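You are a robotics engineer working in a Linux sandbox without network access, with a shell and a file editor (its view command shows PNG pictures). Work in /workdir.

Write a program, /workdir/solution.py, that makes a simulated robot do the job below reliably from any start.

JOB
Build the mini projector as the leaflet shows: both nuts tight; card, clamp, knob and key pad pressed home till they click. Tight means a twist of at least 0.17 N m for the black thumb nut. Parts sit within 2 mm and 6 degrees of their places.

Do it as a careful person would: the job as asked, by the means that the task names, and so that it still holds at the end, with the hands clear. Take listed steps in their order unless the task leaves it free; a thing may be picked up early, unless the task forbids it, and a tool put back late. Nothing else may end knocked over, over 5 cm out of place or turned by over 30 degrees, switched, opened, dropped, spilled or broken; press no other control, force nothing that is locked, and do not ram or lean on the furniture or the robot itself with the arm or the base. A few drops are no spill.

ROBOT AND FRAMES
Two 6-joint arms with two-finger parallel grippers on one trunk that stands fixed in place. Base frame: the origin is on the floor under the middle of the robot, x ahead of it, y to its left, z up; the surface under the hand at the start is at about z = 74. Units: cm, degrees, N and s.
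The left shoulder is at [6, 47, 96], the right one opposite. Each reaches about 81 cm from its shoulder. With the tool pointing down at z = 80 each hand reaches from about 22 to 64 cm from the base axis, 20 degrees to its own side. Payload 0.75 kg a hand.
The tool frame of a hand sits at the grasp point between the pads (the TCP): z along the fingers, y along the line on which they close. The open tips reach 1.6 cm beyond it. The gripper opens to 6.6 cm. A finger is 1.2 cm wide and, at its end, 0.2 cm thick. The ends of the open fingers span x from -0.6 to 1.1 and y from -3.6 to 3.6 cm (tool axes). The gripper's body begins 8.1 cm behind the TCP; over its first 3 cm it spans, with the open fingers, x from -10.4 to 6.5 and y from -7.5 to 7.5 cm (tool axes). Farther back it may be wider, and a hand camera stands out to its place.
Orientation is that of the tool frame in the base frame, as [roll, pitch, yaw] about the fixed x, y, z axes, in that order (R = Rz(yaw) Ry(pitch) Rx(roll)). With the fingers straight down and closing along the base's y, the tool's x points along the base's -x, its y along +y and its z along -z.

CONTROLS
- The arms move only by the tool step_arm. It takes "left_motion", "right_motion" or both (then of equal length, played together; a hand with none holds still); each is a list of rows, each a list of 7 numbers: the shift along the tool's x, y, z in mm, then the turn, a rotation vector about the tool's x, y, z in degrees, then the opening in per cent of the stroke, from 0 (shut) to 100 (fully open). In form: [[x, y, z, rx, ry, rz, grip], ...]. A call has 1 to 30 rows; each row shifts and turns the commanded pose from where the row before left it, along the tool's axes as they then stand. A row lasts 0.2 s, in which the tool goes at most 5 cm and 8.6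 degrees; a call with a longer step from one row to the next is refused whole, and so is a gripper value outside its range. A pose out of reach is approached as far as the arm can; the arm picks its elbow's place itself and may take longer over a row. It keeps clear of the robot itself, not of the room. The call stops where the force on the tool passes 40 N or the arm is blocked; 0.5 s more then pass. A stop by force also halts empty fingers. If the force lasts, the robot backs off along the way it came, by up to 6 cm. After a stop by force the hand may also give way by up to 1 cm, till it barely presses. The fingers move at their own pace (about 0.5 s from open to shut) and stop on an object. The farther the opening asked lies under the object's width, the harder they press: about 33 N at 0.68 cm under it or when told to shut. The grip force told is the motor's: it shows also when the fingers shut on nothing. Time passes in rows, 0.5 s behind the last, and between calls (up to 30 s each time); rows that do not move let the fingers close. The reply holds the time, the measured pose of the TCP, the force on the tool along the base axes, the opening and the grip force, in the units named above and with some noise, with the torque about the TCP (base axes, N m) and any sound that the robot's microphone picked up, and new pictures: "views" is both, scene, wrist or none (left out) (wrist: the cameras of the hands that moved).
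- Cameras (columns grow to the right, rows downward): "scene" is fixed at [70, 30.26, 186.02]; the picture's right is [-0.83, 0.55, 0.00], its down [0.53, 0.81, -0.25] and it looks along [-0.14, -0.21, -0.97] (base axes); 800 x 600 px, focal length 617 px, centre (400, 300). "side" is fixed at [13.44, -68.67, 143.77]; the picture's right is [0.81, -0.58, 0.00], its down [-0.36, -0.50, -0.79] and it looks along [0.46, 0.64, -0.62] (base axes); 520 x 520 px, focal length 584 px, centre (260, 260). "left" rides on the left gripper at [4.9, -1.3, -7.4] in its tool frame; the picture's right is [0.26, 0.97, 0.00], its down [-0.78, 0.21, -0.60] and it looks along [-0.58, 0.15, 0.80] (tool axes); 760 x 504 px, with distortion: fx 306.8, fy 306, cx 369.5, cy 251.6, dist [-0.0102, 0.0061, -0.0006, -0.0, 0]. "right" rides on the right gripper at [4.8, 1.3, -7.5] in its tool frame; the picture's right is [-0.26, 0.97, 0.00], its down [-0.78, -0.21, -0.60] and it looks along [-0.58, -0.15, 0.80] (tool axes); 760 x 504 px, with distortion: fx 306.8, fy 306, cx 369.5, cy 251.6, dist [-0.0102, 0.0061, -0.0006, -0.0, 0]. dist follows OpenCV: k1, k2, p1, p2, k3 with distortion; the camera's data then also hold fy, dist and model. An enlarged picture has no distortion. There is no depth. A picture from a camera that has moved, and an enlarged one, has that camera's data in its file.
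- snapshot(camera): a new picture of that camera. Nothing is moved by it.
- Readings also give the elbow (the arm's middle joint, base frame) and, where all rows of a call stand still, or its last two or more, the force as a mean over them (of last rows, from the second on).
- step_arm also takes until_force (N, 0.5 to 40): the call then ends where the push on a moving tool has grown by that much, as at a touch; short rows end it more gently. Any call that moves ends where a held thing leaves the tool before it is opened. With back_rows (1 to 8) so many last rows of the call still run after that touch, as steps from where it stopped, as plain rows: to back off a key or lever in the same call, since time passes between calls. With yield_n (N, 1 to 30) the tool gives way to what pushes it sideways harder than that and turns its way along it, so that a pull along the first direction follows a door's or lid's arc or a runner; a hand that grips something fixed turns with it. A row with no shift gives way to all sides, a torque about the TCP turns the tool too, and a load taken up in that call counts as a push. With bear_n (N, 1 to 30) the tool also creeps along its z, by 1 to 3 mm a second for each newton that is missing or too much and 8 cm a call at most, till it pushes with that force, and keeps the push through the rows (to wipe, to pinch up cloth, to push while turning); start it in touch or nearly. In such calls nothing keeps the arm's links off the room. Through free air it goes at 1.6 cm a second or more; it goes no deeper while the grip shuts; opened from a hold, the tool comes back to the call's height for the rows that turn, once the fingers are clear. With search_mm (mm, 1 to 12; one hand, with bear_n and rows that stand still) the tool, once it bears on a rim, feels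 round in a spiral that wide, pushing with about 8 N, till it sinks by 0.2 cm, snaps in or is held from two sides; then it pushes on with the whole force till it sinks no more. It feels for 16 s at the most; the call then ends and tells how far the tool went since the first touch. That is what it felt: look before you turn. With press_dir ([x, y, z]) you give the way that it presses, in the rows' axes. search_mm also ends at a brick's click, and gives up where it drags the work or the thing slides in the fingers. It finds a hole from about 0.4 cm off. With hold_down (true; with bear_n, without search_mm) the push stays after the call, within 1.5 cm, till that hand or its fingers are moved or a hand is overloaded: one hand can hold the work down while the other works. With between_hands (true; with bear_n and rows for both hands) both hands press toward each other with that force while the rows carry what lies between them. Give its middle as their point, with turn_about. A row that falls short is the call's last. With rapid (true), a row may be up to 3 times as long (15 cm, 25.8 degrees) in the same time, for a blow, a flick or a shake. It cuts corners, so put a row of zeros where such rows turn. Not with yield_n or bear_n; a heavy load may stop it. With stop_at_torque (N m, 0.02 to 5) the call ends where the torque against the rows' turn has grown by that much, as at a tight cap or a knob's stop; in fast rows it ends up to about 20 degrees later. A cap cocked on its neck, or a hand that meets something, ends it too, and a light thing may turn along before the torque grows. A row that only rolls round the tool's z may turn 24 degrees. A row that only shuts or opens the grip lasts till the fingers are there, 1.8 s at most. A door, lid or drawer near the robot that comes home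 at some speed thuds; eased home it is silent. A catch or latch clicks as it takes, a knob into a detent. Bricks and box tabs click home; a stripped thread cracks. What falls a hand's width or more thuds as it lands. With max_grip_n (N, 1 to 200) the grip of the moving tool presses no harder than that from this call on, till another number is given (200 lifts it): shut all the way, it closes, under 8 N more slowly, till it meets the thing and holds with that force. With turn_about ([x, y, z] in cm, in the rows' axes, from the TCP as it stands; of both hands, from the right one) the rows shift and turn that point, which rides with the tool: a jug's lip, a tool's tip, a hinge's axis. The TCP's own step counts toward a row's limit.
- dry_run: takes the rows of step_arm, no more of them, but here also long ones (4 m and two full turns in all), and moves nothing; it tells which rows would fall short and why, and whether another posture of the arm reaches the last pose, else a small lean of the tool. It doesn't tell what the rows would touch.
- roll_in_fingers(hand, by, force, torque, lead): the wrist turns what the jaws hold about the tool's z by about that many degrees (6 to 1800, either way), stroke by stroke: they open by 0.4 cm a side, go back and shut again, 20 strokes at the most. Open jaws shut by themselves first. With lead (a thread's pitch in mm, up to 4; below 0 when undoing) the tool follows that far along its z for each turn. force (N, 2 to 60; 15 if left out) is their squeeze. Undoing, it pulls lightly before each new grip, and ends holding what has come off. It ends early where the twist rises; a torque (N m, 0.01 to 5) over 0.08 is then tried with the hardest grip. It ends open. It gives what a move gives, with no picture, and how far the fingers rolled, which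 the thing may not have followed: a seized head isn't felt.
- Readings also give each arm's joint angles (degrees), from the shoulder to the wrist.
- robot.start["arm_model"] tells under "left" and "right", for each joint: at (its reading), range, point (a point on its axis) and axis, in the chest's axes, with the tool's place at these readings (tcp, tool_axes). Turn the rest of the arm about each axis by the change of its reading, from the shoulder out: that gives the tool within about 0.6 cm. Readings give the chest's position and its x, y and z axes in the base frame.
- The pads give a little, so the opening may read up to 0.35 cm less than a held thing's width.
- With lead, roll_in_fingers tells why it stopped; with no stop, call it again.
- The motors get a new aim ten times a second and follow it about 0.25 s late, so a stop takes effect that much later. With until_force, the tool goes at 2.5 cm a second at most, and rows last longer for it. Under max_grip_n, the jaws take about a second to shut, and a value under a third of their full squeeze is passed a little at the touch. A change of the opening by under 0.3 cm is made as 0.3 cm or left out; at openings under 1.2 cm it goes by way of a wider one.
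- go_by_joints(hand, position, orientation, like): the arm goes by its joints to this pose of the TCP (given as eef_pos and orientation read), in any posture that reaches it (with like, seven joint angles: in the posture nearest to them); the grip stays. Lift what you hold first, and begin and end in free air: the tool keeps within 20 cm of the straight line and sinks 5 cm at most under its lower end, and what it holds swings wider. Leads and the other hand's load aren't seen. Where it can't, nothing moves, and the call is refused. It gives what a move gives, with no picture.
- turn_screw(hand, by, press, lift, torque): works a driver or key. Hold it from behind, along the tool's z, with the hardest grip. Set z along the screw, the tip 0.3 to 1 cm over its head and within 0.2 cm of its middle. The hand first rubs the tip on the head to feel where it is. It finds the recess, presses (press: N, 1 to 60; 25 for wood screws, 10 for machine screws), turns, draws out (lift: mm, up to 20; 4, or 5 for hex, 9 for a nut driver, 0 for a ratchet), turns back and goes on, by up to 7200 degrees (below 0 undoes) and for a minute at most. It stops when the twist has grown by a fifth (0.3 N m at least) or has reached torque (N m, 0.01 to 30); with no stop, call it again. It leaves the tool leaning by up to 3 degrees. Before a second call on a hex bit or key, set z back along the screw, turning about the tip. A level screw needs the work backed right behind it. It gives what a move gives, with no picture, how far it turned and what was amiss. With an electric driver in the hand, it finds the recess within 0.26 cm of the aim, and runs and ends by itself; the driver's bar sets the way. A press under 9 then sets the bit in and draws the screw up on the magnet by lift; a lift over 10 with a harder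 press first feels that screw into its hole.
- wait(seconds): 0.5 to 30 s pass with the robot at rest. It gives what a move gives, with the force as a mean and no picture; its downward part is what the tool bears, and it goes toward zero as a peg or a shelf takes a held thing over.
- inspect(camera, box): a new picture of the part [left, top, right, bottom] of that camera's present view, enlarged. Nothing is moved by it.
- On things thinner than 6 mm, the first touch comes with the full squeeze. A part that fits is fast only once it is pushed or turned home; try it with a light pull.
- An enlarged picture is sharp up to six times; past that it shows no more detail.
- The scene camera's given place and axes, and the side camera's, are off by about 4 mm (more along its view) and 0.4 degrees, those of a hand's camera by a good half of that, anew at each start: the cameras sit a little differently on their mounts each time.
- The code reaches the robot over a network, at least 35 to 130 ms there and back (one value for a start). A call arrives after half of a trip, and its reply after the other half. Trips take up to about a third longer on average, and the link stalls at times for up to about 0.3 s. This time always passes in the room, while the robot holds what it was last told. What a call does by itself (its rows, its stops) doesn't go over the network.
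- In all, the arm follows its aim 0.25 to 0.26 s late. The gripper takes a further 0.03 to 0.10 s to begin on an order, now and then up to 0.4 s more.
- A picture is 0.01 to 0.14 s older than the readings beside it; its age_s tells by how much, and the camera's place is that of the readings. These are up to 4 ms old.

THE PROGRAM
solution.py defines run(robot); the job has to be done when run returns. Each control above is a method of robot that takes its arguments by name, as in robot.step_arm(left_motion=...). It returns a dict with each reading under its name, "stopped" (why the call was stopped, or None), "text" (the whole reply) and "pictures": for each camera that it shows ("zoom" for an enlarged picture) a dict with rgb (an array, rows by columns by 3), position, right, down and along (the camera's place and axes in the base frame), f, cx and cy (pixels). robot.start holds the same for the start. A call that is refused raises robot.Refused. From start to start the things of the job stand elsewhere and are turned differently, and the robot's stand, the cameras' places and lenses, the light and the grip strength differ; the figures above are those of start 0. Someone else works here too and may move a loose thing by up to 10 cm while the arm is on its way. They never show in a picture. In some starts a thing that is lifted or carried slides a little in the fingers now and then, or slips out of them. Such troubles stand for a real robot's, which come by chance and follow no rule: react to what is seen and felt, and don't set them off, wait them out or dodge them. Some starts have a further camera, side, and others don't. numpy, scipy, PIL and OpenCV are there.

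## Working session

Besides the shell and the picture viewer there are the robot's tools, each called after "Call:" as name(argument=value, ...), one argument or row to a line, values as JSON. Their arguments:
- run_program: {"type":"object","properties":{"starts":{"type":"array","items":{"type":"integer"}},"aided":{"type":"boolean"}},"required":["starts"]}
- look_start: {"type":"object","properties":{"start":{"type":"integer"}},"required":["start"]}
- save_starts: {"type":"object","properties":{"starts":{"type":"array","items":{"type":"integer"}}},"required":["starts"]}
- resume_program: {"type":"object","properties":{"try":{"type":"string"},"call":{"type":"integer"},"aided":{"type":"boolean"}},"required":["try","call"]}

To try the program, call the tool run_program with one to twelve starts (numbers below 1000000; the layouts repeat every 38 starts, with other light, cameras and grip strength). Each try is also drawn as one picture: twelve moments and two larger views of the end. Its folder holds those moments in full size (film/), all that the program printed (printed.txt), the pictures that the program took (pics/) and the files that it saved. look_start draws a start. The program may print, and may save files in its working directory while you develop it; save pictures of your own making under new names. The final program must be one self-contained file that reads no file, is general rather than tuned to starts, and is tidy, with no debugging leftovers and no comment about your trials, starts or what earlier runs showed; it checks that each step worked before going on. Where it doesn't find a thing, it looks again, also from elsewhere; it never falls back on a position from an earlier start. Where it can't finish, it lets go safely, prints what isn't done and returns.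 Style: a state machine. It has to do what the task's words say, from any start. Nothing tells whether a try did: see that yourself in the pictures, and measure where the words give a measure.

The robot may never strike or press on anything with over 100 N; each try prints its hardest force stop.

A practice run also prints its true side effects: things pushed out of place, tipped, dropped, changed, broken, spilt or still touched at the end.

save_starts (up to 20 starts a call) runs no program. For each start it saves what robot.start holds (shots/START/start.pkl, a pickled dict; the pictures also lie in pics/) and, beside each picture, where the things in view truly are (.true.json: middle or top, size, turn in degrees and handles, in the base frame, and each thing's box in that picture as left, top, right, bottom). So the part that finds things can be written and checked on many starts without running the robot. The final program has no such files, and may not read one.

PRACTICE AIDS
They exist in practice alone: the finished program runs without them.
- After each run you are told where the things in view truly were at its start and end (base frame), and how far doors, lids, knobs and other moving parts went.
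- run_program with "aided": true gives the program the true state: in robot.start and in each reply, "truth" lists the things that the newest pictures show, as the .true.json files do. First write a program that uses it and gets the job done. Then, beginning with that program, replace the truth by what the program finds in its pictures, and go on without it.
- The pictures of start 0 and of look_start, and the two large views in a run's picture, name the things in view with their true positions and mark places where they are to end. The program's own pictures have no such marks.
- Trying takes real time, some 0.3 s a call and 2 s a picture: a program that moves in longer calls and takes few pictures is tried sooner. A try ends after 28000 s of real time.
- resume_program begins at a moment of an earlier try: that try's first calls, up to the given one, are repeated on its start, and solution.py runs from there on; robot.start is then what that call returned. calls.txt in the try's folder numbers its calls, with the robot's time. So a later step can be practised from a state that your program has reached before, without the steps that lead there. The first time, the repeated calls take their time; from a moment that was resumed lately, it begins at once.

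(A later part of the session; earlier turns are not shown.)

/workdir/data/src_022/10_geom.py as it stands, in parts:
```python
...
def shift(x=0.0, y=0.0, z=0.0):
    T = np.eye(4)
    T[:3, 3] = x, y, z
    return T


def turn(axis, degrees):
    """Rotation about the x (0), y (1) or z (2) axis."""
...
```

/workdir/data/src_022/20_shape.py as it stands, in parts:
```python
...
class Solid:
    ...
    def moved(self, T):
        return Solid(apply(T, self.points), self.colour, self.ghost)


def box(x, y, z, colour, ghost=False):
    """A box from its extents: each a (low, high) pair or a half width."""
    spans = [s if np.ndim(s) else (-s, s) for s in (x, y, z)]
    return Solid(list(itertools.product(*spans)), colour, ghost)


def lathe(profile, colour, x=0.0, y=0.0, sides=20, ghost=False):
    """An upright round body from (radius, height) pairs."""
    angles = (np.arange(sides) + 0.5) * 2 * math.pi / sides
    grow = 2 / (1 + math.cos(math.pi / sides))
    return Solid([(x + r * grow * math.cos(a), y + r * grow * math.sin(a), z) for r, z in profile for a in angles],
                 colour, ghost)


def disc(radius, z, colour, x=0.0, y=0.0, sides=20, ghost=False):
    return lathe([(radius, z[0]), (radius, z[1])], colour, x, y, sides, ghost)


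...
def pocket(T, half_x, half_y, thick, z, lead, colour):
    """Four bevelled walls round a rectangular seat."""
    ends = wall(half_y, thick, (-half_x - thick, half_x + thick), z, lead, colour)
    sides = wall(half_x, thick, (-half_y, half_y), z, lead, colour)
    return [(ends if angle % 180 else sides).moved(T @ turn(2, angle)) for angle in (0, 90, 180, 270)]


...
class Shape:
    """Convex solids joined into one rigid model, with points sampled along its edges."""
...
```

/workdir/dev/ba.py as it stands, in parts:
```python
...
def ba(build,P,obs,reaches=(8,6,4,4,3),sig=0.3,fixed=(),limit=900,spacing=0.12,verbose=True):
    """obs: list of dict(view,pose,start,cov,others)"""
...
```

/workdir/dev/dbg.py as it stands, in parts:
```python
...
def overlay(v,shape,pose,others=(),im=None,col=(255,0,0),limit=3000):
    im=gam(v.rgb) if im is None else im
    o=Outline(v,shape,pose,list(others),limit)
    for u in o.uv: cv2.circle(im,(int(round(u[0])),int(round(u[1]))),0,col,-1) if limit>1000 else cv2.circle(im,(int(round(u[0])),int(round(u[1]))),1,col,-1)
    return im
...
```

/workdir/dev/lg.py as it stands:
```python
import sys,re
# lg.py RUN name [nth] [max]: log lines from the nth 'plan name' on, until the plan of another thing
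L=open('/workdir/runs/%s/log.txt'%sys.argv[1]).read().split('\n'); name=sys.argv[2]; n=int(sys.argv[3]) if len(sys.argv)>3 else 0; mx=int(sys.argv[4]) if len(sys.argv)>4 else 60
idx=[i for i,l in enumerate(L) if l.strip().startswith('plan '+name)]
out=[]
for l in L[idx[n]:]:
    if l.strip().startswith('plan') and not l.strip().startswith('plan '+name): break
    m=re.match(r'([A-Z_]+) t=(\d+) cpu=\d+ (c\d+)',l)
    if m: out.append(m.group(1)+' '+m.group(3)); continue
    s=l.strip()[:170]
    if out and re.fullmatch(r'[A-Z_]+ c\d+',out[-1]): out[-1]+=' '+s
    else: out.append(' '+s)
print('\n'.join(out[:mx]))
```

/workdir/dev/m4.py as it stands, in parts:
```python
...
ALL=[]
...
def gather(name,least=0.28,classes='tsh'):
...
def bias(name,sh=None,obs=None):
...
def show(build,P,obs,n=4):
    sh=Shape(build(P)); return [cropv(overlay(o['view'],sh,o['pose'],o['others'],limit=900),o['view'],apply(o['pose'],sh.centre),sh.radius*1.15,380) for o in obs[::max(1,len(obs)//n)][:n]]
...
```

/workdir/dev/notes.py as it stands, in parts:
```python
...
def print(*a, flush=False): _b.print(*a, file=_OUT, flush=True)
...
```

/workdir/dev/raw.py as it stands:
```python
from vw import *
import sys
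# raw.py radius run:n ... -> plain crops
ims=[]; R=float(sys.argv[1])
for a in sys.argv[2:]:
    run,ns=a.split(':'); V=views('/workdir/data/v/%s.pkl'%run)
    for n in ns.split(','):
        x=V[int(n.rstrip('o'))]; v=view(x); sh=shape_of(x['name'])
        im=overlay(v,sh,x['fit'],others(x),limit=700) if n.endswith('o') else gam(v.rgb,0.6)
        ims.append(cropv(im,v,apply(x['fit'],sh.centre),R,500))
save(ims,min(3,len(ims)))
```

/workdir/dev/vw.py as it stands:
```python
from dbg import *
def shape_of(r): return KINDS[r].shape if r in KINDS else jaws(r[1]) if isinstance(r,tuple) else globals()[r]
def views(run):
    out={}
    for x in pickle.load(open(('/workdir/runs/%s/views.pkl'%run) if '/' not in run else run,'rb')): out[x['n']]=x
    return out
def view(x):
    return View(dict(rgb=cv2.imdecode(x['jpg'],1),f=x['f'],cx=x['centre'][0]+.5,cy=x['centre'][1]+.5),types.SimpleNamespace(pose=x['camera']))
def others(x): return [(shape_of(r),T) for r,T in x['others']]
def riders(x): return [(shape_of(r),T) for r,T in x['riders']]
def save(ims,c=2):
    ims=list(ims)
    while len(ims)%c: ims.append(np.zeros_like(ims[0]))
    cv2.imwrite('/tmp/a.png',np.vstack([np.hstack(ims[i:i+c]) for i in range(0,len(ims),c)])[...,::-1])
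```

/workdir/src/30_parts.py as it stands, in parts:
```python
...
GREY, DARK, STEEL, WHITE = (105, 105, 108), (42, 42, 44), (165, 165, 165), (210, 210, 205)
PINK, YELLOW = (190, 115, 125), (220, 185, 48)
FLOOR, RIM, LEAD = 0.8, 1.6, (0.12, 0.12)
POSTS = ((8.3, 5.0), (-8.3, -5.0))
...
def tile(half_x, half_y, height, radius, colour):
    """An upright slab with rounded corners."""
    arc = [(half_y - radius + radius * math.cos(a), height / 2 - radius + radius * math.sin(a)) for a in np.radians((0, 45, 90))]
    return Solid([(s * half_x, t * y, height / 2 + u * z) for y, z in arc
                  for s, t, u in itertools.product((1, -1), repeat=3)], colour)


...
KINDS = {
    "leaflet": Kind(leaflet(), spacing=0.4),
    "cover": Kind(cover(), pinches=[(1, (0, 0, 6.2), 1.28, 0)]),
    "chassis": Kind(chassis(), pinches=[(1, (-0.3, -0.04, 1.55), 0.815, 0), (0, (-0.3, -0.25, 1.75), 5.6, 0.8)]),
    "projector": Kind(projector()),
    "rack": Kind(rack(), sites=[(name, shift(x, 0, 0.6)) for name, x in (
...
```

```bash
cd /workdir/dev; export OMP_NUM_THREADS=1 OPENBLAS_NUM_THREADS=1; cat > m5.py <<'E'
from m4 import *
B={}
def lens_(P):
    black, glass = (62, 62, 64), (85, 80, 150); g=lambda k:P[k]
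    rings=((g('r'),(g('f1'),g('end')),black,False),(g('rr')+.015,(g('r0')+g('lip'),g('r1')-g('lip')),(175,140,50),False),(g('rr'),(g('r0'),g('r1')),black,False),(g('fr'),(g('f0'),g('f1')),black,False),(1.2,(g('end'),g('end')+.01),glass,True),(1.25,(g('f0')-.01,g('f0')),glass,True))
    return [disc(r, span, colour, sides=32,ghost=gh).moved(shift(z=1.75) @ turn(0, -90)) for r, span, colour,gh in rings]
B['lens']=lens_,dict(r=1.5,f0=-3.1,f1=-1.8,end=3.1,rr=1.78,r0=.38,r1=.85,fr=1.77,lip=.01),('lip',)
def cover_(P):
    g=lambda k:P[k]; black = (50, 50, 52); L=g('lid')
    s=[box(g('x'),g('y'),(g('z0'),L),WHITE),box(g('hx'),g('hy'),(g('h0'),g('h1')),black)]+[box(x,g('hy'),(L,g('h0')),black) for x in ((g('hi'),g('hx')),(-g('hx'),-g('hi')))]
    s+=pocket(shift(g('px'),g('py')),g('pa'),g('pb'),g('pt'),(L,L+g('ph')),LEAD,black)+[disc(g('hole'),(L,L+.005),DARK,x,y,14) for x,y in POSTS]
    return s+[lathe([(0.3,L),(0.3,L+g('kh')-.1),(0.2,L+g('kh'))],STEEL,g('kx'),g('ky'),14)]
B['cover']=cover_,dict(lid=4.7,x=9.5,y=6.2,z0=0,hx=3.55,hy=.64,h0=6.1,h1=6.9,hi=2.64,px=-3,py=3.9,pa=1.94,pb=.945,pt=.245,ph=.47,hole=.33,kh=.9,kx=5.8,ky=-3.4),('z0',)
def keypad_(P):
    g=lambda k:P[k]; return [box(g('x'),g('y'),(0,g('h')),(120,120,122))]+[disc(g('r'),(g('h'),g('h')+g('d')),DARK,x,0,16) for x in (-g('p'),0,g('p'))]
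B['keypad']=keypad_,dict(x=1.87,y=.89,h=1.47,r=.42,d=.06,p=1.16),()
def knob_(P):
    g=lambda k:P[k]; return [lathe([(g('r'),0),(g('r'),g('h')-g('c')),(g('r')-g('c'),g('h'))],(60,135,130),sides=28)]
B['knob']=knob_,dict(r=1.36,h=1.4,c=.13),()
def fan_(P):
    g=lambda k:P[k]; return [tile(g('x'),g('y'),g('h'),g('r'),(52,52,52))]
B['fan']=fan_,dict(x=.6,y=2.,h=4.,r=.3),()
def clamp_(P):
    g=lambda k:P[k]; return [box(g('x'),g('y'),(g('b'),g('h')),YELLOW)]+[box(x,g('y'),(0,g('b')),YELLOW) for x in ((g('i'),g('x')),(-g('x'),-g('i')))]
B['clamp']=clamp_,dict(x=2.4,y=.6,b=4.2,h=4.8,i=1.8),()
def sp_(P):
    g=lambda k:P[k]; return [box(g('x'),g('y'),(0,g('h')),DARK),disc(g('r'),(g('h'),g('h')+g('d')),(195,195,190),sides=24)]
B['speaker']=sp_,dict(x=1.1,y=1.5,h=2.2,r=.957,d=.07),()
def card_(P):
    g=lambda k:P[k]; return [box(g('x'),g('t'),(0,g('h')),(175,42,42)),box(g('cx'),g('t')+.03,(g('c0'),g('c1')),(140,135,140)),box(g('gx'),g('t')+.005,(0.02,g('g1')),(140,105,40))]
B['card']=card_,dict(x=1.1,t=.3,h=2.6,cx=.73,c0=1.05,c1=2.15,gx=.93,g1=.5),()
def board_(P):
    g=lambda k:P[k]; t=g('t')
    s=[box(g('x'),g('y'),(0,t),(40,105,55)),box(g('bx'),(g('b0'),g('b1')),(t,g('bh')),(190,190,192))]+pocket(shift(g('sx'),g('sy')),g('sa'),g('sb'),g('st'),(t,g('sh')),LEAD,(200,195,175))
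    chips = (((-2.05, -1.35), (-0.7, 0.1)), ((1.3, 2.1), (-1.3, -0.5)), ((1.4, 2.0), (-0.16, 0.08)))
    return s+[box(x,y,(t,t+.08),DARK) for x,y in chips]
B['board']=board_,dict(x=2.4,y=1.9,t=.21,bx=1.,b0=-1.5,b1=.1,bh=2.,sx=-.4,sy=1.1,sa=1.125,sb=.325,st=.26,sh=.93),()
ims=[]
for n in sys.argv[1:]:
    b,P,fx=B[n]; obs=gather(n); obs=[o for o in obs if o['cls']!='h'][:40]+[o for o in obs if o['cls']=='h'][:14]; print(n,collections.Counter(o['cls'] for o in obs))
    P=ba(b,P,obs,reaches=(14,10,8,6,4,3),fixed=fx,sig=.15,verbose=False); print(', '.join('%s=%.3f'%kv for kv in P.items()))
    print(bias(n,Shape(b(P)),obs),flush=True); ims+=show(b,P,obs)
save(ims,4)
E
python m5.py lens keypad knob fan > /tmp/o1.txt 2>&1; cp /tmp/a.png /tmp/b.png; python m5.py cover clamp speaker card board; cat /tmp/o1.txt
```

```text
cover Counter({'h': 14, 't': 10, 's': 3})
lid=4.443, x=9.541, y=6.235, z0=0.000, hx=3.480, hy=0.623, h0=5.705, h1=7.001, hi=2.369, px=-2.955, py=3.889, pa=2.007, pb=0.984, pt=0.131, ph=0.807, hole=0.211, kh=0.926, kx=5.807, ky=-3.382
cover s n3 depth% -0.1+-0.3 merit 0.64 pitch -0.0+-0.1 roll 0.3+-0.4 | t n10 depth% 0.2+-1.0 merit 0.62 pitch -0.2+-0.4 roll -0.1+-0.2
clamp Counter({'t': 24, 'h': 12, 's': 3})
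x=2.411, y=0.591, b=4.076, h=4.654, i=1.791
clamp s n3 depth% -1.1+-0.3 merit 0.47 pitch 0.3+-0.7 roll -0.7+-0.5 | t n24 depth% 0.2+-0.7 merit 0.56 pitch 0.1+-0.9 roll 0.1+-0.5
speaker Counter({'t': 17, 'h': 14, 's': 10})
x=1.101, y=1.505, h=2.108, r=0.965, d=0.087
speaker s n10 depth% -0.8+-0.8 merit 0.56 pitch 1.1+-2.1 roll -0.8+-2.0 | t n17 depth% 0.3+-0.3 merit 0.65 pitch -0.1+-0.4 roll 0.3+-0.5
card Counter({'h': 14, 's': 4})
x=1.101, t=0.298, h=2.505, cx=0.723, c0=0.987, c1=2.233, gx=0.933, g1=0.388
card s n4 depth% -0.2+-2.7 merit 0.46 pitch -0.4+-1.2 roll 0.6+-0.6
board Counter({'t': 20, 's': 20, 'h': 14})
x=2.402, y=1.898, t=0.187, bx=0.989, b0=-1.495, b1=0.099, bh=1.968, sx=-0.400, sy=1.105, sa=1.126, sb=0.321, st=0.260, sh=0.905
board s n20 depth% 0.3+-0.8 merit 0.50 pitch -0.4+-0.9 roll 0.4+-1.0 | t n20 depth% 0.3+-0.5 merit 0.64 pitch -0.2+-0.3 roll -0.0+-0.2
lens Counter({'t': 17, 'h': 14, 's': 2})
r=1.461, f0=-3.107, f1=-1.823, end=3.079, rr=1.776, r0=0.342, r1=0.807, fr=1.759, lip=0.010
lens s n2 depth% 0.8+-0.1 merit 0.52 pitch 0.1+-0.4 roll -0.2+-1.7 | t n17 depth% -0.1+-0.7 merit 0.53 pitch -0.0+-0.5 roll 0.1+-0.7
keypad Counter({'t': 5, 'h': 1})
x=1.911, y=0.916, h=1.453, r=0.415, d=0.121, p=1.202
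keypad t n5 depth% -0.3+-1.0 merit 0.60 pitch 0.2+-0.4 roll 0.8+-0.6
knob Counter({'t': 5, 'h': 2})
r=1.358, h=1.452, c=0.121
knob t n5 depth% -0.2+-0.3 merit 0.42 pitch 1.1+-0.6 roll -0.0+-0.7
fan Counter({'t': 24, 'h': 14, 's': 5})
x=0.604, y=1.992, h=3.962, r=0.285
fan s n5 depth% -2.0+-2.4 merit 0.47 pitch -0.9+-1.0 roll 0.9+-2.3 | t n24 depth% -0.1+-0.6 merit 0.61 pitch -0.0+-0.5 roll -0.2+-1.1
```

View /tmp/b.png

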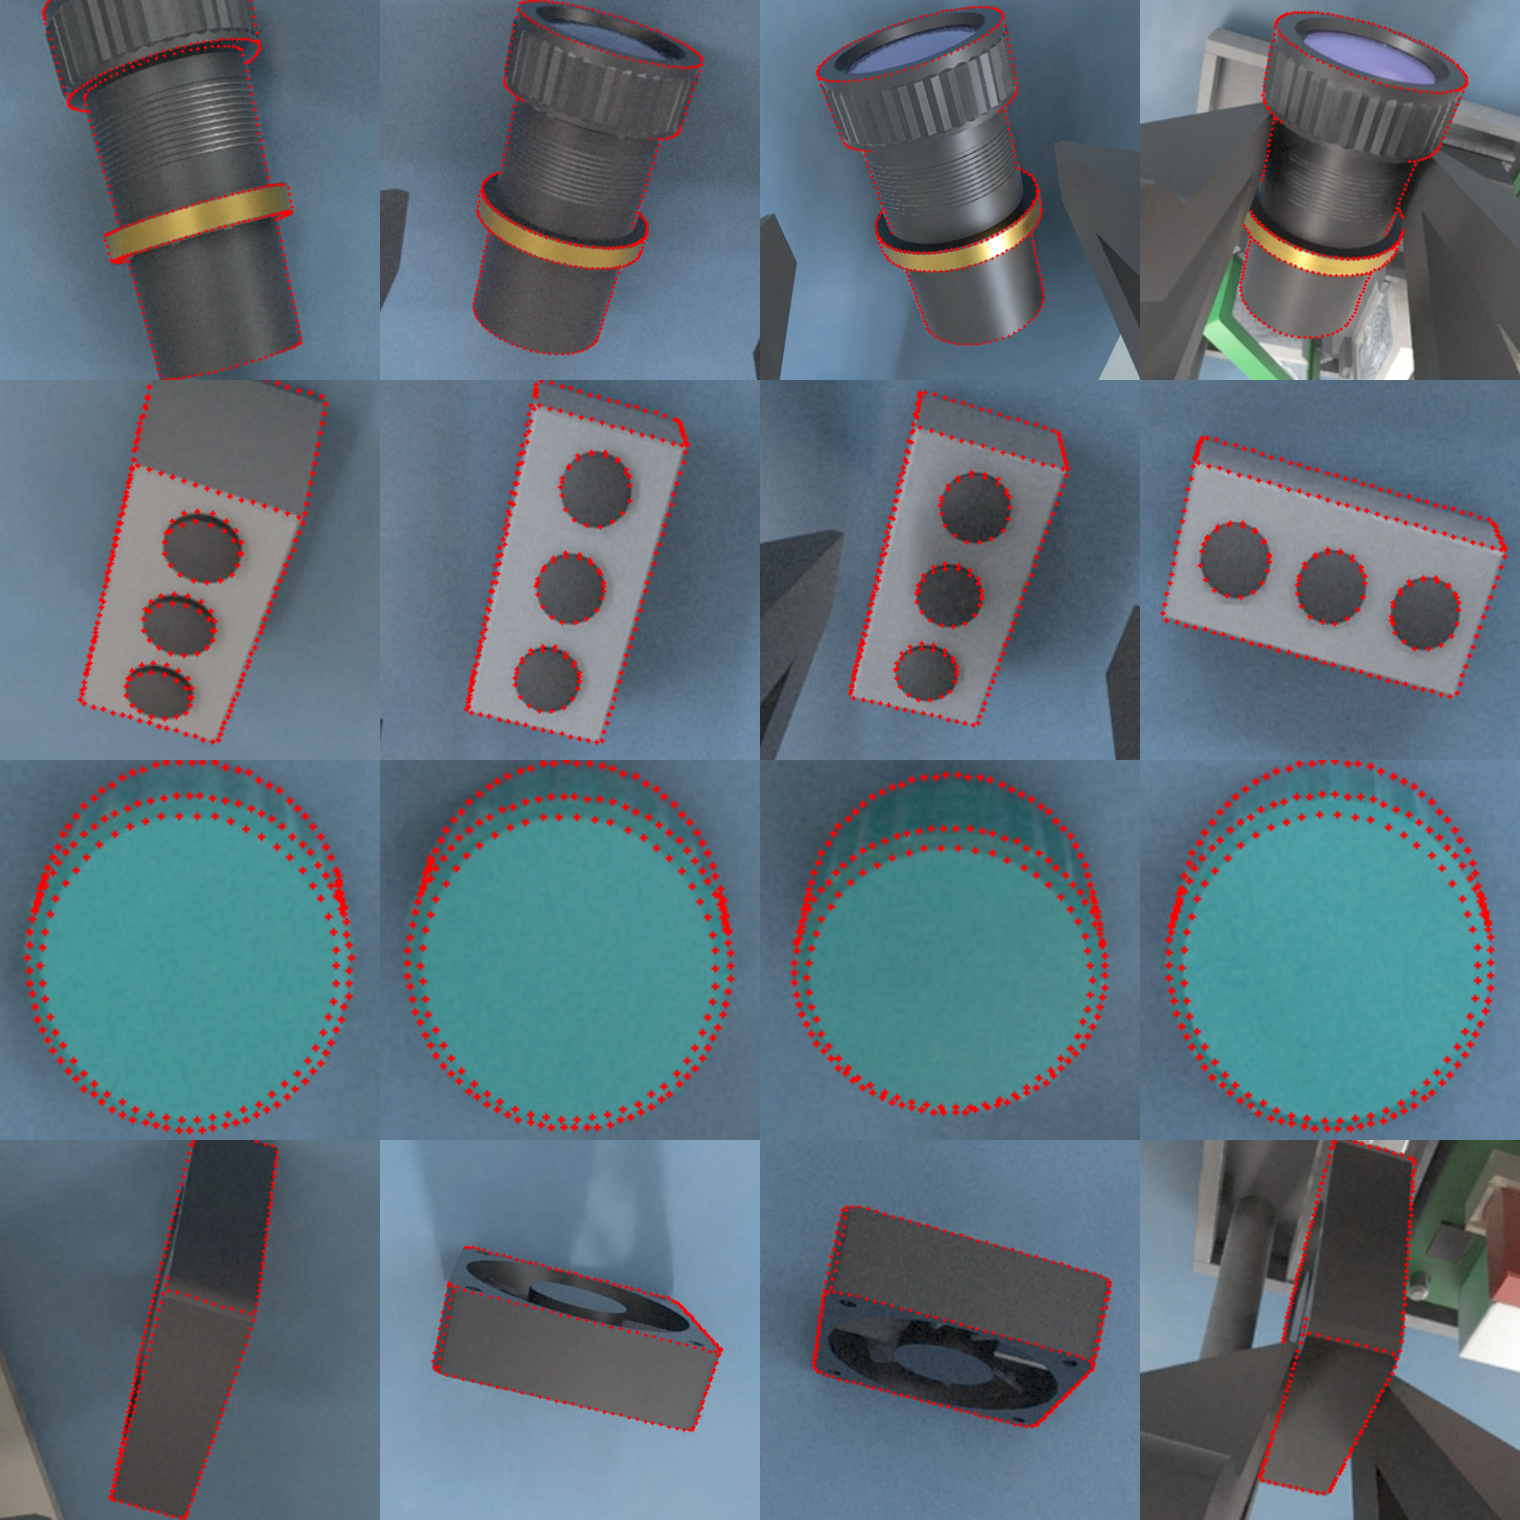

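```bash
cd /workdir/dev; export OMP_NUM_THREADS=1 OPENBLAS_NUM_THREADS=1; grep -h "see #.* cover\|VERIFY #.* cover" ../runs/023_start{0,3}/log.txt | cut -c1-110; python - <<'E'
from m4 import *
print({t['name']:t['size'] for x in ALL[:300] for t in x['truth']})
obs=gather('cover'); sh=KINDS['cover'].shape
S=[o for o in obs if o['cls']=='s'][:1]+[o for o in obs if o['cls']=='t'][2:3]+[o for o in obs if o['cls']=='t'][5:6]+[o for o in obs if o['cls']=='h'][1:2]
save([cv2.resize(overlay(o['view'],sh,o['x']['fit'],o['others'],limit=900),(760,504)) for o in S],2)
E
```

```text
   see #146 cover 0.68 d=[-1.7 -3.5 -0.5] [-0.3 -0.2 -0.1] err [1 4 0]
   see #147 cover 0.65 d=[0.7 0.3 -0.3] [-0.2 -0.2 -0.1] err [1 5 0]
   see #148 cover 0.48 d=[0.4 0.1 -0.1] [0.3 0.1 0.0] err [1 4 -1]
   see #149 cover 0.49 d=[0.0 0.0 0.0] [0.1 0.1 -0.0] err [2 3 -1]
   see #150 cover 0.64 d=[-1.4 0.7 -1.2] [0.0 -0.1 -0.1] err [2 5 -1]
   see #151 cover 0.60 d=[0.9 -0.1 -0.1] [-0.3 0.0 -0.2] err [3 5 0]
   see #152 cover 0.59 d=[0.2 -0.0 -0.1] [-0.4 0.2 -0.1] err [2 5 -1]
   see #153 cover 0.54 d=[0.1 0.2 0.1] [0.0 0.1 -0.2] err [1 4 -1]
   see #155 cover 0.55 d=[-0.1 -0.1 -5.9] [-0.2 0.5 -0.1] err [1 4 -2]
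   VERIFY #157 cover snug 0.65 loose 0.69 [-0.3 -0.1 -2.3] [-0.4 -0.4 0.2]
   see #181 cover 0.64 d=[-1.9 0.5 -4.0] [0.6 0.4 0.3] err [-2 4 -4]
   see #182 cover 0.66 d=[0.6 0.3 -1.0] [-0.5 0.2 -0.1] err [1 5 -1]
   see #183 cover 0.58 d=[0.3 0.3 -0.8] [-0.2 -0.3 -0.1] err [-0 3 -1]
   see #184 cover 0.55 d=[0.1 0.1 0.1] [0.1 0.2 -0.1] err [-2 3 -2]
   see #186 cover 0.57 d=[-0.0 0.0 -0.0] [-0.1 0.0 -0.0] err [-3 2 -1]
   VERIFY #188 cover snug 0.67 loose 0.69 [0.5 -0.6 -1.9] [-0.4 0.0 -0.0]
{'projector chassis': [19.0, 12.4, 7.1], 'finned lamp block': [2.0, 5.0, 4.4], 'reflector funnel': [2.6, 5.0, 4.4], 'grooved lens plate': [0.7, 5.0, 4.4], 'orange heat filter': [0.7, 5.0, 4.4], 'blue picture panel': [0.7, 5.0, 4.4], 'green framed mirror': [0.7, 5.6, 4.4], 'cooling fan': [1.2, 4.0, 4.0], 'green main board': [4.8, 3.8, 2.0], 'speaker': [2.2, 3.0, 2.2], 'projector lens': [3.5, 6.2, 3.5], 'white projector cover': [19.0, 12.4, 6.9], 'red driver card': [2.2, 0.6, 2.6], 'yellow lens clamp': [4.8, 1.2, 4.8], 'black thumb nut': [2.2, 2.2, 1.2]}
```

View /tmp/a.png

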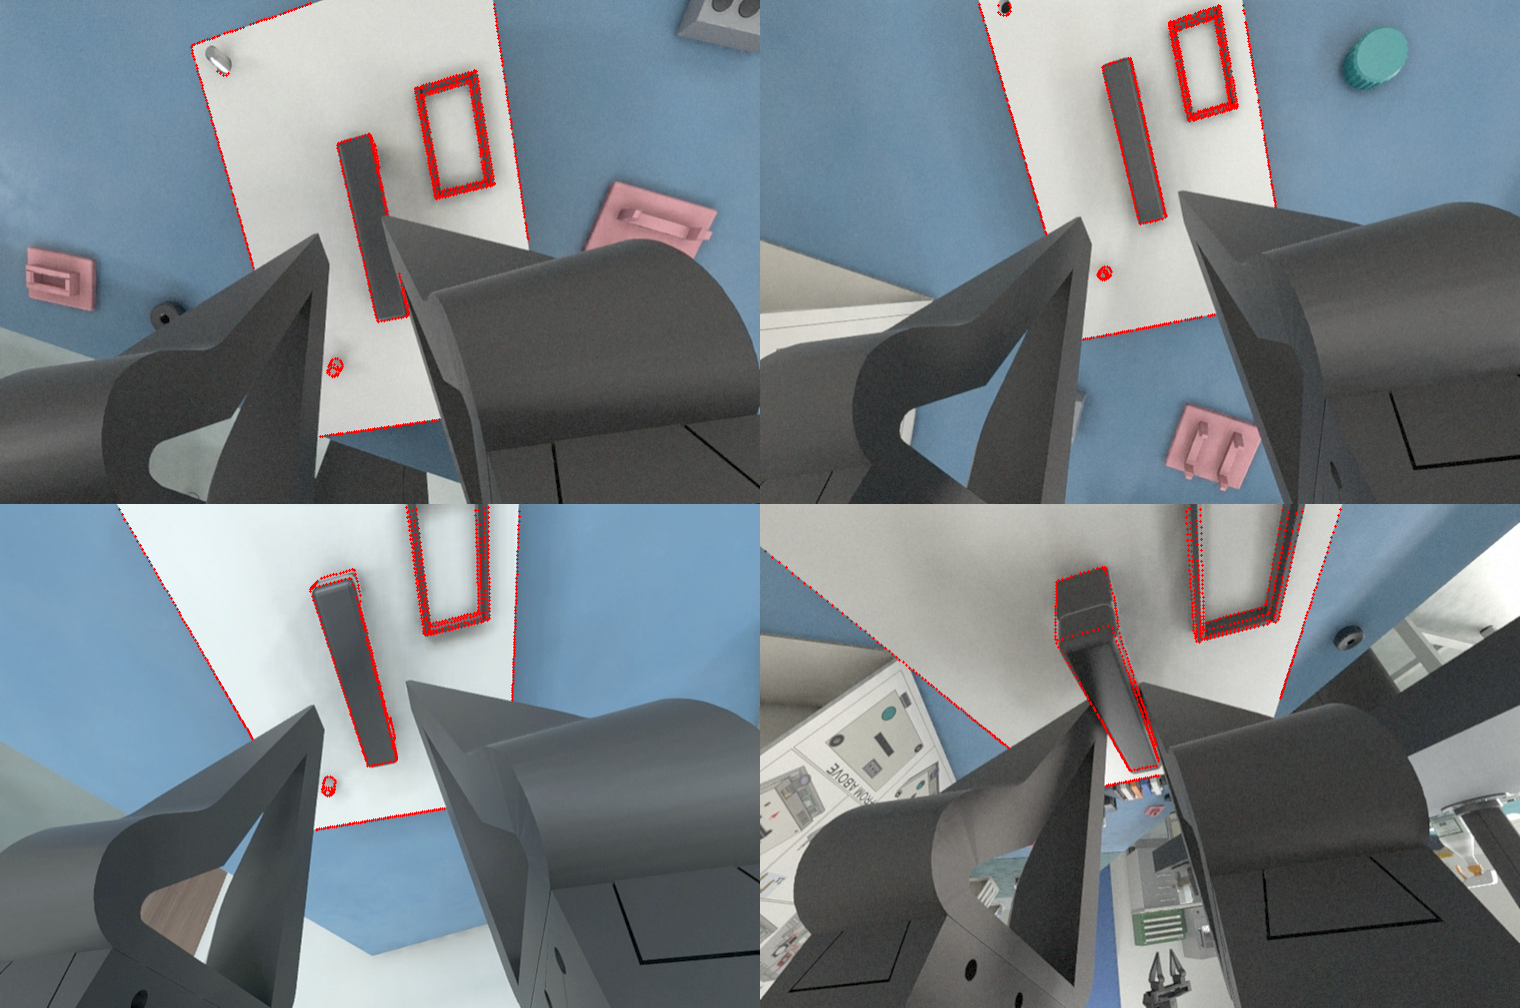

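```bash
cd /workdir/dev; export OMP_NUM_THREADS=1 OPENBLAS_NUM_THREADS=1; sed -i "s/,kx=5.8,ky=-3.4),('z0',)/,kx=5.8,ky=-3.4),('z0','x','y','h1','hole','pa','pb','h0','hi')/; s/lid=4.7,x/lid=4.55,x/; s/reaches=(14,10,8,6,4,3)/reaches=(6,5,4,4,3)/" m5.py; python m5.py cover; python lg.py 023_start5 card 0 42; python lg.py 023_start14 card 0 8; python raw.py 2.6 023_5:$(grep "see #.* card\|VERIFY #.* card" ../runs/023_start5/log.txt | head -12 | sed 's/.*#\([0-9]*\).*/\1o/' | sed -n '1p;3p;6p;7p;8p' | paste -sd,) 023_14:$(grep "see #.* card" ../runs/023_start14/log.txt | head -1 | sed 's/.*#\([0-9]*\).*/\1o/')
```

```text
cover Counter({'h': 14, 't': 10, 's': 3})
lid=4.531, x=9.500, y=6.200, z0=0.000, hx=3.524, hy=0.646, h0=6.100, h1=6.900, hi=2.640, px=-2.987, py=3.891, pa=1.940, pb=0.945, pt=0.233, ph=0.498, hole=0.330, kh=0.894, kx=5.780, ky=-3.371
cover s n3 depth% 0.1+-0.4 merit 0.70 pitch -0.0+-0.1 roll 0.3+-0.3 | t n10 depth% 0.2+-0.9 merit 0.67 pitch 0.0+-0.2 roll -0.1+-0.2
 plan card left w2.2 lean25->(32,-1)25
APPROACH c124 see #37 stand 0.59 d=[1.8 -1.9 -0.2] [-0.5 -0.6 -0.3]
 see #38 card 0.41 d=[0.2 0.4 0.4] [2.0 -0.5 -0.8] err [-1 3 0]
GRASP c126 servo [-0.5 2.4 0.6]
 see #39 stand 0.63 d=[0.3 0.0 -0.2] [-0.3 -0.0 0.1]
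 see #40 card 0.42 d=[0.9 3.3 4.0] [15.6 -6.5 -0.5] err [-0 6 4]
 servo [0.3 -4.6 1.3] [-0.3 -2.5 -0.2]
 grip 2.16 of 2.20 f=29.1
LIFT c131
CARRY c132 see #41 card 0.31 d=[1.5 1.4 -5.1] [9.7 -7.6 2.7] err [0 3 -1]
 see #42 chassis 0.57 d=[0.4 -0.1 0.7] [0.3 -0.0 0.0] err [-0 3 1]
 see #43 board 0.34 d=[0.0 0.5 0.8] [-0.4 -0.5 -0.1] err [-0 4 1]
CHOOSE c134 plan card left w2.2 lean28->(32,-1)33
CARRY c135 see #44 card 0.37 d=[0.5 0.3 3.3] [-1.8 -1.5 0.5] err [-0 4 1]
 see #45 chassis 0.57 d=[0.2 0.1 0.3] [0.0 -0.0 0.1] err [-1 4 1]
 see #46 board 0.39 d=[-0.2 0.1 0.2] [0.6 0.2 -0.2] err [-1 4 0]
INSERT c137 servo [-1.5 2.1 -2.6]
 see #47 card 0.46 d=[0.1 0.2 1.3] [-0.7 -0.5 0.4] err [1 4 2]
 see #48 chassis 0.62 d=[0.3 0.2 0.5] [-0.2 -0.3 0.1] err [-1 4 1]
 see #49 board 0.34 d=[0.2 -0.0 -0.6] [0.0 -0.1 -0.1] err [-0 4 -0]
 servo [1.6 0.1 1.0] [1.6 -0.3 1.1] [-0.1 0.7 -4.3]
 DOWN h 0.65 of 0.72 xy[-0.0 0.7] F[-1 2 5] RIM
 servo [0.3 0.2 -1.0]
 see #50 card 0.33 d=[-0.4 0.0 -0.3] [0.5 0.7 -0.2] err [-0 3 1]
 see #51 chassis 0.59 d=[-0.0 -0.2 0.1] [-0.2 -0.2 0.1] err [-1 3 1]
 see #52 board 0.38 d=[0.2 -0.1 -0.7] [0.4 0.1 -0.1] err [-1 4 -1]
 servo [-0.7 1.0 -1.4] [-0.8 0.7 1.0] [-2.1 0.5 -3.0]
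 DOWN h 0.51 of 0.72 xy[-2.2 0.6] F[-0 1 3] RIM
 TRUTH c149 green main board [32.3 -2.0 76.3] -> [32.0 -2.5 78.0] tilt 1 yaw 14.0
 servo [-1.5 0.7 -0.8]
 see #53 card 0.39 d=[0.1 0.0 0.6] [0.0 -0.1 -0.0] err [-0 3 1]
 see #54 chassis 0.60 d=[-0.6 -0.2 0.2] [-0.2 -0.3 -0.0] err [-1 3 1]
 see #55 board 0.04 d=[0.2 -0.3 0.0] [-0.1 -0.0 -0.2] err [2 9 -17]
 TEXT c152 heard: snap
 servo [0.2 0.4 0.5] [1.6 0.7 -1.1] [1.7 2.1 -6.3]
 DOWN h 0.85 of 0.72 xy[1.6 3.7] F[-2 3 9] RIM
 servo [0.6 3.3 -10.8]
PRESS c153 press 10 h 0.84 F[-3 3 13] CLICK
 press 0 h 0.84 F[-3 3 13] CLICK
RELEASE c154
VERIFY c156 TRUTH c157 green main board [32.0 -2.5 78.0] -> [32.0 -2.5 77.0] tilt 0 yaw 15.0
 TRUTH c157 red driver card [23.6 25.0 75.8] -> [31.4 -1.5 77.6] tilt 5 yaw 13.0
 plan card left w2.2 lean12->(34,8)12
APPROACH c112 see #35 stand 0.72 d=[1.8 -1.3 -0.0] [-0.1 0.2 -0.1]
 see #36 card 0.38 d=[-1.4 -3.6 3.5] [-15.9 7.1 -1.8] err [2 -1 3]
CHOOSE c114 plan card left w2.2~ lean15->(28,36)0
APPROACH c114 see #37 stand 0.74 d=[-0.2 0.7 0.1] [0.1 0.1 0.0]
 see #38 card 0.23 d=[-1.5 2.3 3.9] [4.1 2.6 -0.6] err [1 2 6]
 approach: the card is not where it was
RECOVER c117
```

View /tmp/a.png

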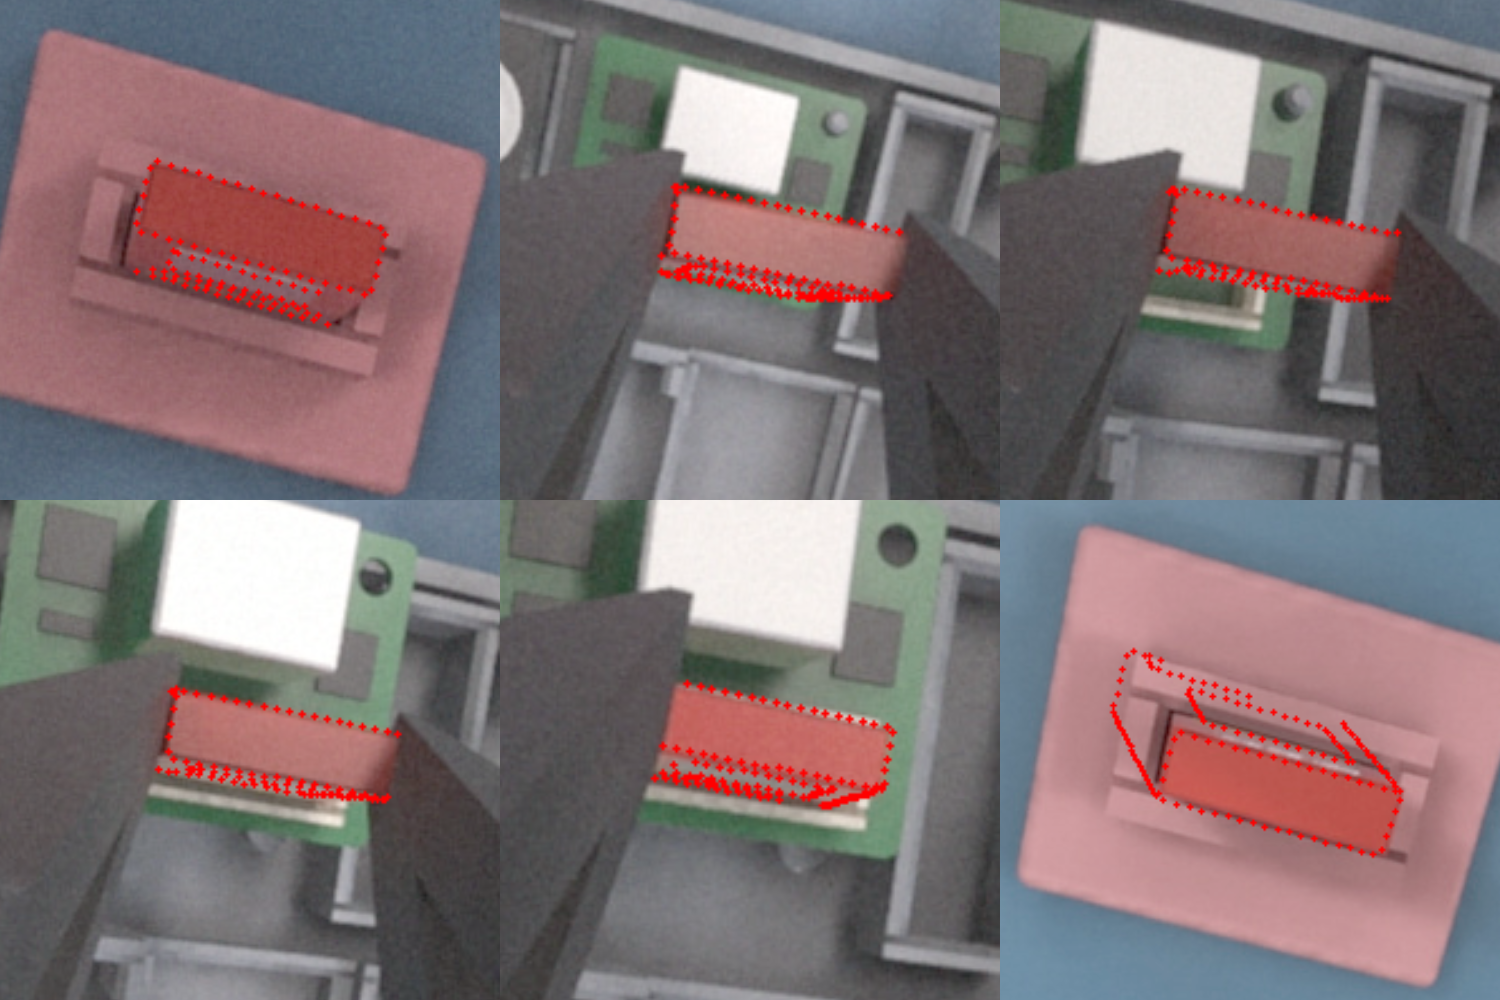

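```bash
cd /workdir; python - <<'E'
import glob,re
for d in sorted(glob.glob('runs/023_start*')):
    L=open(d+'/log.txt').read().split('\n'); 
    for i,l in enumerate(L):
        if l.strip().startswith('plan'): plan=re.sub(r'->\(.*\)','>',l.strip()[5:])
        if 'DOWN' in l and ('RIM' in l or last):
            sv=re.findall(r'\[[^\]]*\]',L[i-1])
            print(d[-2:],plan[:30].ljust(30),' '.join(sv[-3:]),l.strip()[5:].replace('RIM','R'))
        if 'DOWN' in l: last='RIM' in l
E
```

```text
Traceback (most recent call last):
  File "<stdin>", line 6, in <module>
NameError: name 'last' is not defined. Did you mean: 'list'?
```

```bash
cd /workdir; cat > dev/rims.py <<'E'
import glob,re,sys
last=False
for d in sorted(glob.glob('/workdir/runs/%s_start*'%sys.argv[1])):
    L=open(d+'/log.txt').read().split('\n'); 
    for i,l in enumerate(L):
        if l.strip().startswith('plan'): plan=re.sub(r'->\(.*\)','>',l.strip()[5:]).replace(' plate','').replace('lean','').replace('left','L').replace('right','R')
        if 'DOWN' in l and ('RIM' in l or last):
            sv=re.findall(r'\[[^\]]*\]',L[i-1])
            print(d.split('start')[1],plan[:20] if not last else '  ',' '.join(sv[-2:]),l.strip()[5:].replace('RIM','R'))
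        if 'DOWN' in l: last='RIM' in l
E
python dev/rims.py 023
```

```text
0 white L w5.0 0>0 [-0.3 0.6 -0.4] [-0.3 0.3 -3.2] h 1.42 of 1.60 xy[-0.7 0.4] F[-1 2 6] R
0    [-0.3 -0.8 1.4] [-0.6 0.6 -3.2] h 1.42 of 1.60 xy[-1.0 0.7] F[-1 2 9] R
0    [0.0 1.0 0.0] [-0.9 1.2 -4.8] h 1.58 of 1.60 xy[-1.3 2.8] F[-1 2 9] R
0    [0.6 -0.6 1.9] [0.8 0.6 -0.6] h 1.16 of 1.60 xy[0.1 -0.5] F[0 1 -0]
0 blue L w5.0 0>0 [-0.9 0.0 -0.6] [-0.4 -0.0 -2.6] h 1.36 of 1.60 xy[-0.7 0.2] F[-1 2 4] R
0    [0.9 -0.4 1.0] [-0.2 0.2 -2.3] h 1.33 of 1.60 xy[-0.5 0.2] F[-1 2 8]
14 board L w2.0 0>0 [0.5 -2.0 0.2] [-0.5 -0.9 -2.9] h 0.58 of 0.80 xy[-0.5 -0.9] F[-2 3 8] R
14    [0.6 0.3 0.2] [0.2 0.6 -0.4] h 0.35 of 0.80 xy[0.1 0.7] F[1 -0 0]
14 speaker L w3.0 12>12 [-1.5 -0.6 0.2] [-0.4 -2.8 -3.8] h 0.58 of 0.70 xy[-0.6 -2.9] F[-1 2 6] R
14    [-0.5 -0.1 1.0] [-0.7 0.1 -0.4] h 0.23 of 0.70 xy[-0.6 0.3] F[-0 0 1]
2 funnel L w5.0 0>0 [0.7 0.1 0.2] [-0.0 0.2 -3.3] h 0.52 of 0.70 xy[-0.0 0.1] F[-0 2 8] R
2    [-0.2 -0.3 0.4] [0.5 0.6 -3.5] h 0.55 of 0.70 xy[0.4 0.4] F[0 2 10] R
2    [0.1 -1.0 0.6] [0.5 -0.8 0.6] h 0.14 of 0.70 xy[0.5 0.1] F[-1 2 0]
2 blue L w5.0 0>0 [-0.0 -0.4 0.1] [-0.2 0.0 -2.5] h 1.35 of 1.60 xy[-0.3 0.2] F[-1 1 5] R
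2    [0.5 -1.1 0.0] [-0.0 0.0 -2.6] h 1.35 of 1.60 xy[-0.0 0.1] F[-0 0 2] R
2    [-0.3 -0.8 0.3] [-0.0 -0.1 -3.6] h 1.46 of 1.60 xy[-0.4 1.3] F[0 1 8] R
2    [0.3 -0.1 -0.4] [0.9 0.5 -0.5] h 1.15 of 1.60 xy[0.0 -0.2] F[0 0 1]
2 cover R w1.3 25>25 [-0.3 0.5 -0.2] [-0.2 -0.6 -5.2] h 1.22 of 1.20 xy[-0.7 -1.2] F[0 -1 3] R
2    [-0.3 0.8 -0.4] [0.0 -0.3 -4.8] h 1.17 of 1.20 xy[-0.4 -0.3] F[-1 -5 8] R
2    [1.8 -0.6 0.5] [1.5 -0.9 -0.5] h 0.74 of 1.20 xy[1.1 1.0] F[1 -2 0]
3 card L w2.2 25>25 [-0.7 -0.2 0.1] [-1.1 1.3 -4.3] h 0.64 of 0.72 xy[-1.3 1.2] F[-1 4 10] R
3    [1.3 -0.7 -1.0] [-0.9 0.4 -2.7] h 0.48 of 0.72 xy[-0.9 0.4] F[-2 1 5] R
3    [-0.1 0.2 -0.7] [-1.8 0.9 -5.2] h 0.73 of 0.72 xy[-2.2 2.4] F[-0 2 8] R
3    [0.4 0.3 -0.0] [-0.1 1.2 -1.4] h 0.36 of 0.72 xy[-0.9 0.2] F[-1 2 2]
3 orange L w5.0 0>0 [-0.0 -0.3 -0.7] [-0.7 1.0 -3.4] h 1.44 of 1.60 xy[-0.8 1.0] F[-0 1 6] R
3    [-0.8 0.7 -1.0] [0.1 0.3 1.1] h 0.99 of 1.60 xy[-0.0 0.3] F[-0 1 0]
3 white L w5.0 0>0 [-0.3 -0.5 1.3] [-0.1 0.6 -3.5] h 1.45 of 1.60 xy[-0.1 0.7] F[-1 2 7] R
3    [0.0 -0.5 0.0] [-0.2 0.1 -0.1] h 1.11 of 1.60 xy[-0.2 0.2] F[0 -0 0]
5 speaker L w2.2 12>12 [1.3 -0.4 0.9] [0.1 0.3 -2.7] h 0.47 of 0.70 xy[0.0 0.6] F[0 -0 0] R
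5    [1.2 -1.5 2.4] [0.1 1.1 -0.6] h 0.26 of 0.70 xy[0.1 1.0] F[-0 2 1]
5 card L w2.2 28>33 [1.6 -0.3 1.1] [-0.1 0.7 -4.3] h 0.65 of 0.72 xy[-0.0 0.7] F[-1 2 5] R
5    [-0.8 0.7 1.0] [-2.1 0.5 -3.0] h 0.51 of 0.72 xy[-2.2 0.6] F[-0 1 3] R
5    [1.6 0.7 -1.1] [1.7 2.1 -6.3] h 0.85 of 0.72 xy[1.6 3.7] F[-2 3 9] R
7    [0.4 -0.7 -0.1] [1 4 -0] OWN t=49 cpu=12 c38
7 funnel L w5.0 0>0 [0.6 0.3 -0.4] [-0.8 0.4 -2.7] h 0.46 of 0.70 xy[-0.9 0.6] F[0 2 5] R
7    [0.1 -0.1 0.2] [-0.4 -0.0 -2.4] h 0.43 of 0.70 xy[-0.6 0.2] F[0 2 5]
7 lamp L w5.0 0>0 [0.5 -0.6 0.3] [-0.6 0.6 -2.9] h 0.79 of 1.00 xy[-0.6 0.6] F[-2 1 5] R
7    [0.6 -1.5 1.5] [0.3 0.1 -0.7] h 0.57 of 1.00 xy[0.2 0.2] F[0 1 1]
7 orange L w5.0 0>0 [-0.7 -0.9 -0.2] [-0.4 0.2 -3.0] h 1.40 of 1.60 xy[-0.7 0.3] F[-1 2 4] R
7    [0.5 -0.3 0.5] [0.5 -0.3 -0.4] h 1.14 of 1.60 xy[0.4 -0.1] F[-0 -0 0]
7 white L w5.0 12>12 [0.2 0.6 -0.4] [-0.2 -0.0 -2.9] h 1.39 of 1.60 xy[-0.3 0.2] F[-1 3 8] R
7    [0.1 -0.8 1.0] [0.4 0.7 -3.3] h 1.43 of 1.60 xy[0.1 0.7] F[-0 2 8] R
7    [-0.6 -0.1 -0.1] [-0.8 -0.3 -3.9] h 1.48 of 1.60 xy[-0.9 1.2] F[-1 3 9] R
7    [0.2 -0.0 0.2] [0.1 1.2 -3.3] h 1.43 of 1.60 xy[-0.8 0.2] F[-1 1 5] R
7    [-0.5 0.0 -0.3] [0.4 0.8 -4.1] h 1.51 of 1.60 xy[1.5 1.1] F[-1 3 8] R
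7    [-0.2 -0.5 0.2] [0.2 0.2 -3.7] h 1.46 of 1.60 xy[-1.1 1.1] F[-0 2 8] R
7    [-0.6 -0.5 0.5] [-0.9 0.1 -3.2] h 1.41 of 1.60 xy[-0.8 -0.8] F[-0 0 3] R
7    [-0.4 -1.3 0.7] [-1.3 -0.5 -3.3] h 1.43 of 1.60 xy[-0.6 0.6] F[-0 2 8] R
7    [-0.4 -0.8 0.9] [0.1 -0.0 0.9] h 1.01 of 1.60 xy[0.2 -0.1] F[-1 0 1]
7 mirror L w5.6 12>12 [0.8 -0.0 0.2] [-0.3 1.0 -3.2] h 1.42 of 1.60 xy[-0.4 1.2] F[0 2 7] R
7    [-0.3 0.6 -1.3] [-0.1 0.5 -2.7] h 1.37 of 1.60 xy[-0.3 0.7] F[-2 3 5] R
7    [-0.4 -0.2 0.4] [-0.7 -0.2 -3.2] h 1.42 of 1.60 xy[-0.9 1.2] F[-1 3 9] R
7    [0.1 -0.1 -0.5] [1.1 0.8 -1.0] h 1.20 of 1.60 xy[0.0 0.1] F[1 -0 0]
8 fan L w1.2 16>12 [1.0 -1.4 0.0] [-1.5 0.0 -7.0] h 1.40 of 1.20 xy[-1.6 0.0] F[-2 4 10] R
8    [-0.2 0.3 0.3] [-0.3 0.1 -7.2] h 1.42 of 1.20 xy[-0.4 0.1] F[-3 4 12] R
8    [3.2 -0.3 -1.5] [2.1 0.3 -9.6] h 1.66 of 1.20 xy[2.3 1.4] F[-5 6 16] R
8    [0.8 1.2 -2.4] [0.7 1.9 -10.3] h 1.72 of 1.20 xy[-0.4 1.2] F[-2 1 18] R
8    [1.7 1.1 -4.0] [0.8 1.6 -12.3] h 1.94 of 1.20 xy[2.1 2.4] F[-5 2 21] R
8    [4.1 1.5 -6.3] [3.8 2.7 -14.4] h 2.16 of 1.20 xy[2.9 3.6] F[-8 4 22] R
8    [-6.4 -6.7 2.7] [-6.8 -5.5 -4.5] h 1.14 of 1.20 xy[-7.1 -7.0] F[0 2 9] R
8    [-0.3 0.3 -4.3] [-1.0 1.3 -12.1] h 1.90 of 1.20 xy[-0.8 2.8] F[-2 2 19] R
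8    [-3.7 0.9 -5.3] [-6.5 1.7 -12.1] h 1.91 of 1.20 xy[-7.5 2.4] F[1 2 17] R
8    [0.9 -0.3 -5.0] [-1.0 0.7 -12.8] h 1.97 of 1.20 xy[-1.6 0.9] F[-4 7 24] R
8    [7.5 3.3 -9.4] [7.4 5.7 -16.6] h 2.34 of 1.20 xy[7.2 6.7] F[-12 8 27] R
8    [9.3 8.4 -12.2] [8.6 11.2 -19.6] h 2.64 of 1.20 xy[7.7 10.2] F[-14 5 29] R
8    [9.7 6.2 -6.3] [8.7 9.7 -13.2] h 2.00 of 1.20 xy[9.8 9.7] F[-16 6 29] R
8    [8.4 4.9 -8.0] [8.3 7.2 -14.9] h 2.15 of 1.20 xy[6.8 7.3] F[-20 9 31] R
8    [-10.7 -6.0 -5.5] [-11.3 -5.1 -13.8] h 2.03 of 1.20 xy[-12.0 -6.4] F[-6 7 25] R
8    [-3.1 -10.4 -0.3] [-4.9 -9.4 -8.3] h 1.48 of 1.20 xy[-5.1 -8.8] F[-15 19 28] R
8    [-0.0 -0.0 0.1] [3 -3 -0] OWN t=593 cpu=31 c395
9 orange L w5.0 0>0 [0.1 -0.2 -0.4] [-0.6 0.6 -3.0] h 1.39 of 1.60 xy[-0.7 0.8] F[-3 4 5] R
9    [-1.2 -0.1 -1.3] [0.3 1.4 -3.5] h 1.44 of 1.60 xy[0.1 1.8] F[0 0 7] R
9    [0.9 -1.8 1.7] [0.1 -0.4 -2.8] h 1.37 of 1.60 xy[0.1 1.1] F[-1 4 5] R
9    [0.3 -0.8 1.1] [0.7 0.5 -0.1] h 1.10 of 1.60 xy[0.2 -0.3] F[-1 0 1]
9 white L w5.0 0>0 [-0.3 -0.5 -0.1] [-0.7 0.0 -3.0] h 1.39 of 1.60 xy[-0.6 0.4] F[-0 0 1] R
9    [-0.8 0.3 0.4] [-0.6 -0.1 -0.3] h 1.12 of 1.60 xy[-0.5 0.4] F[0 1 0]
```

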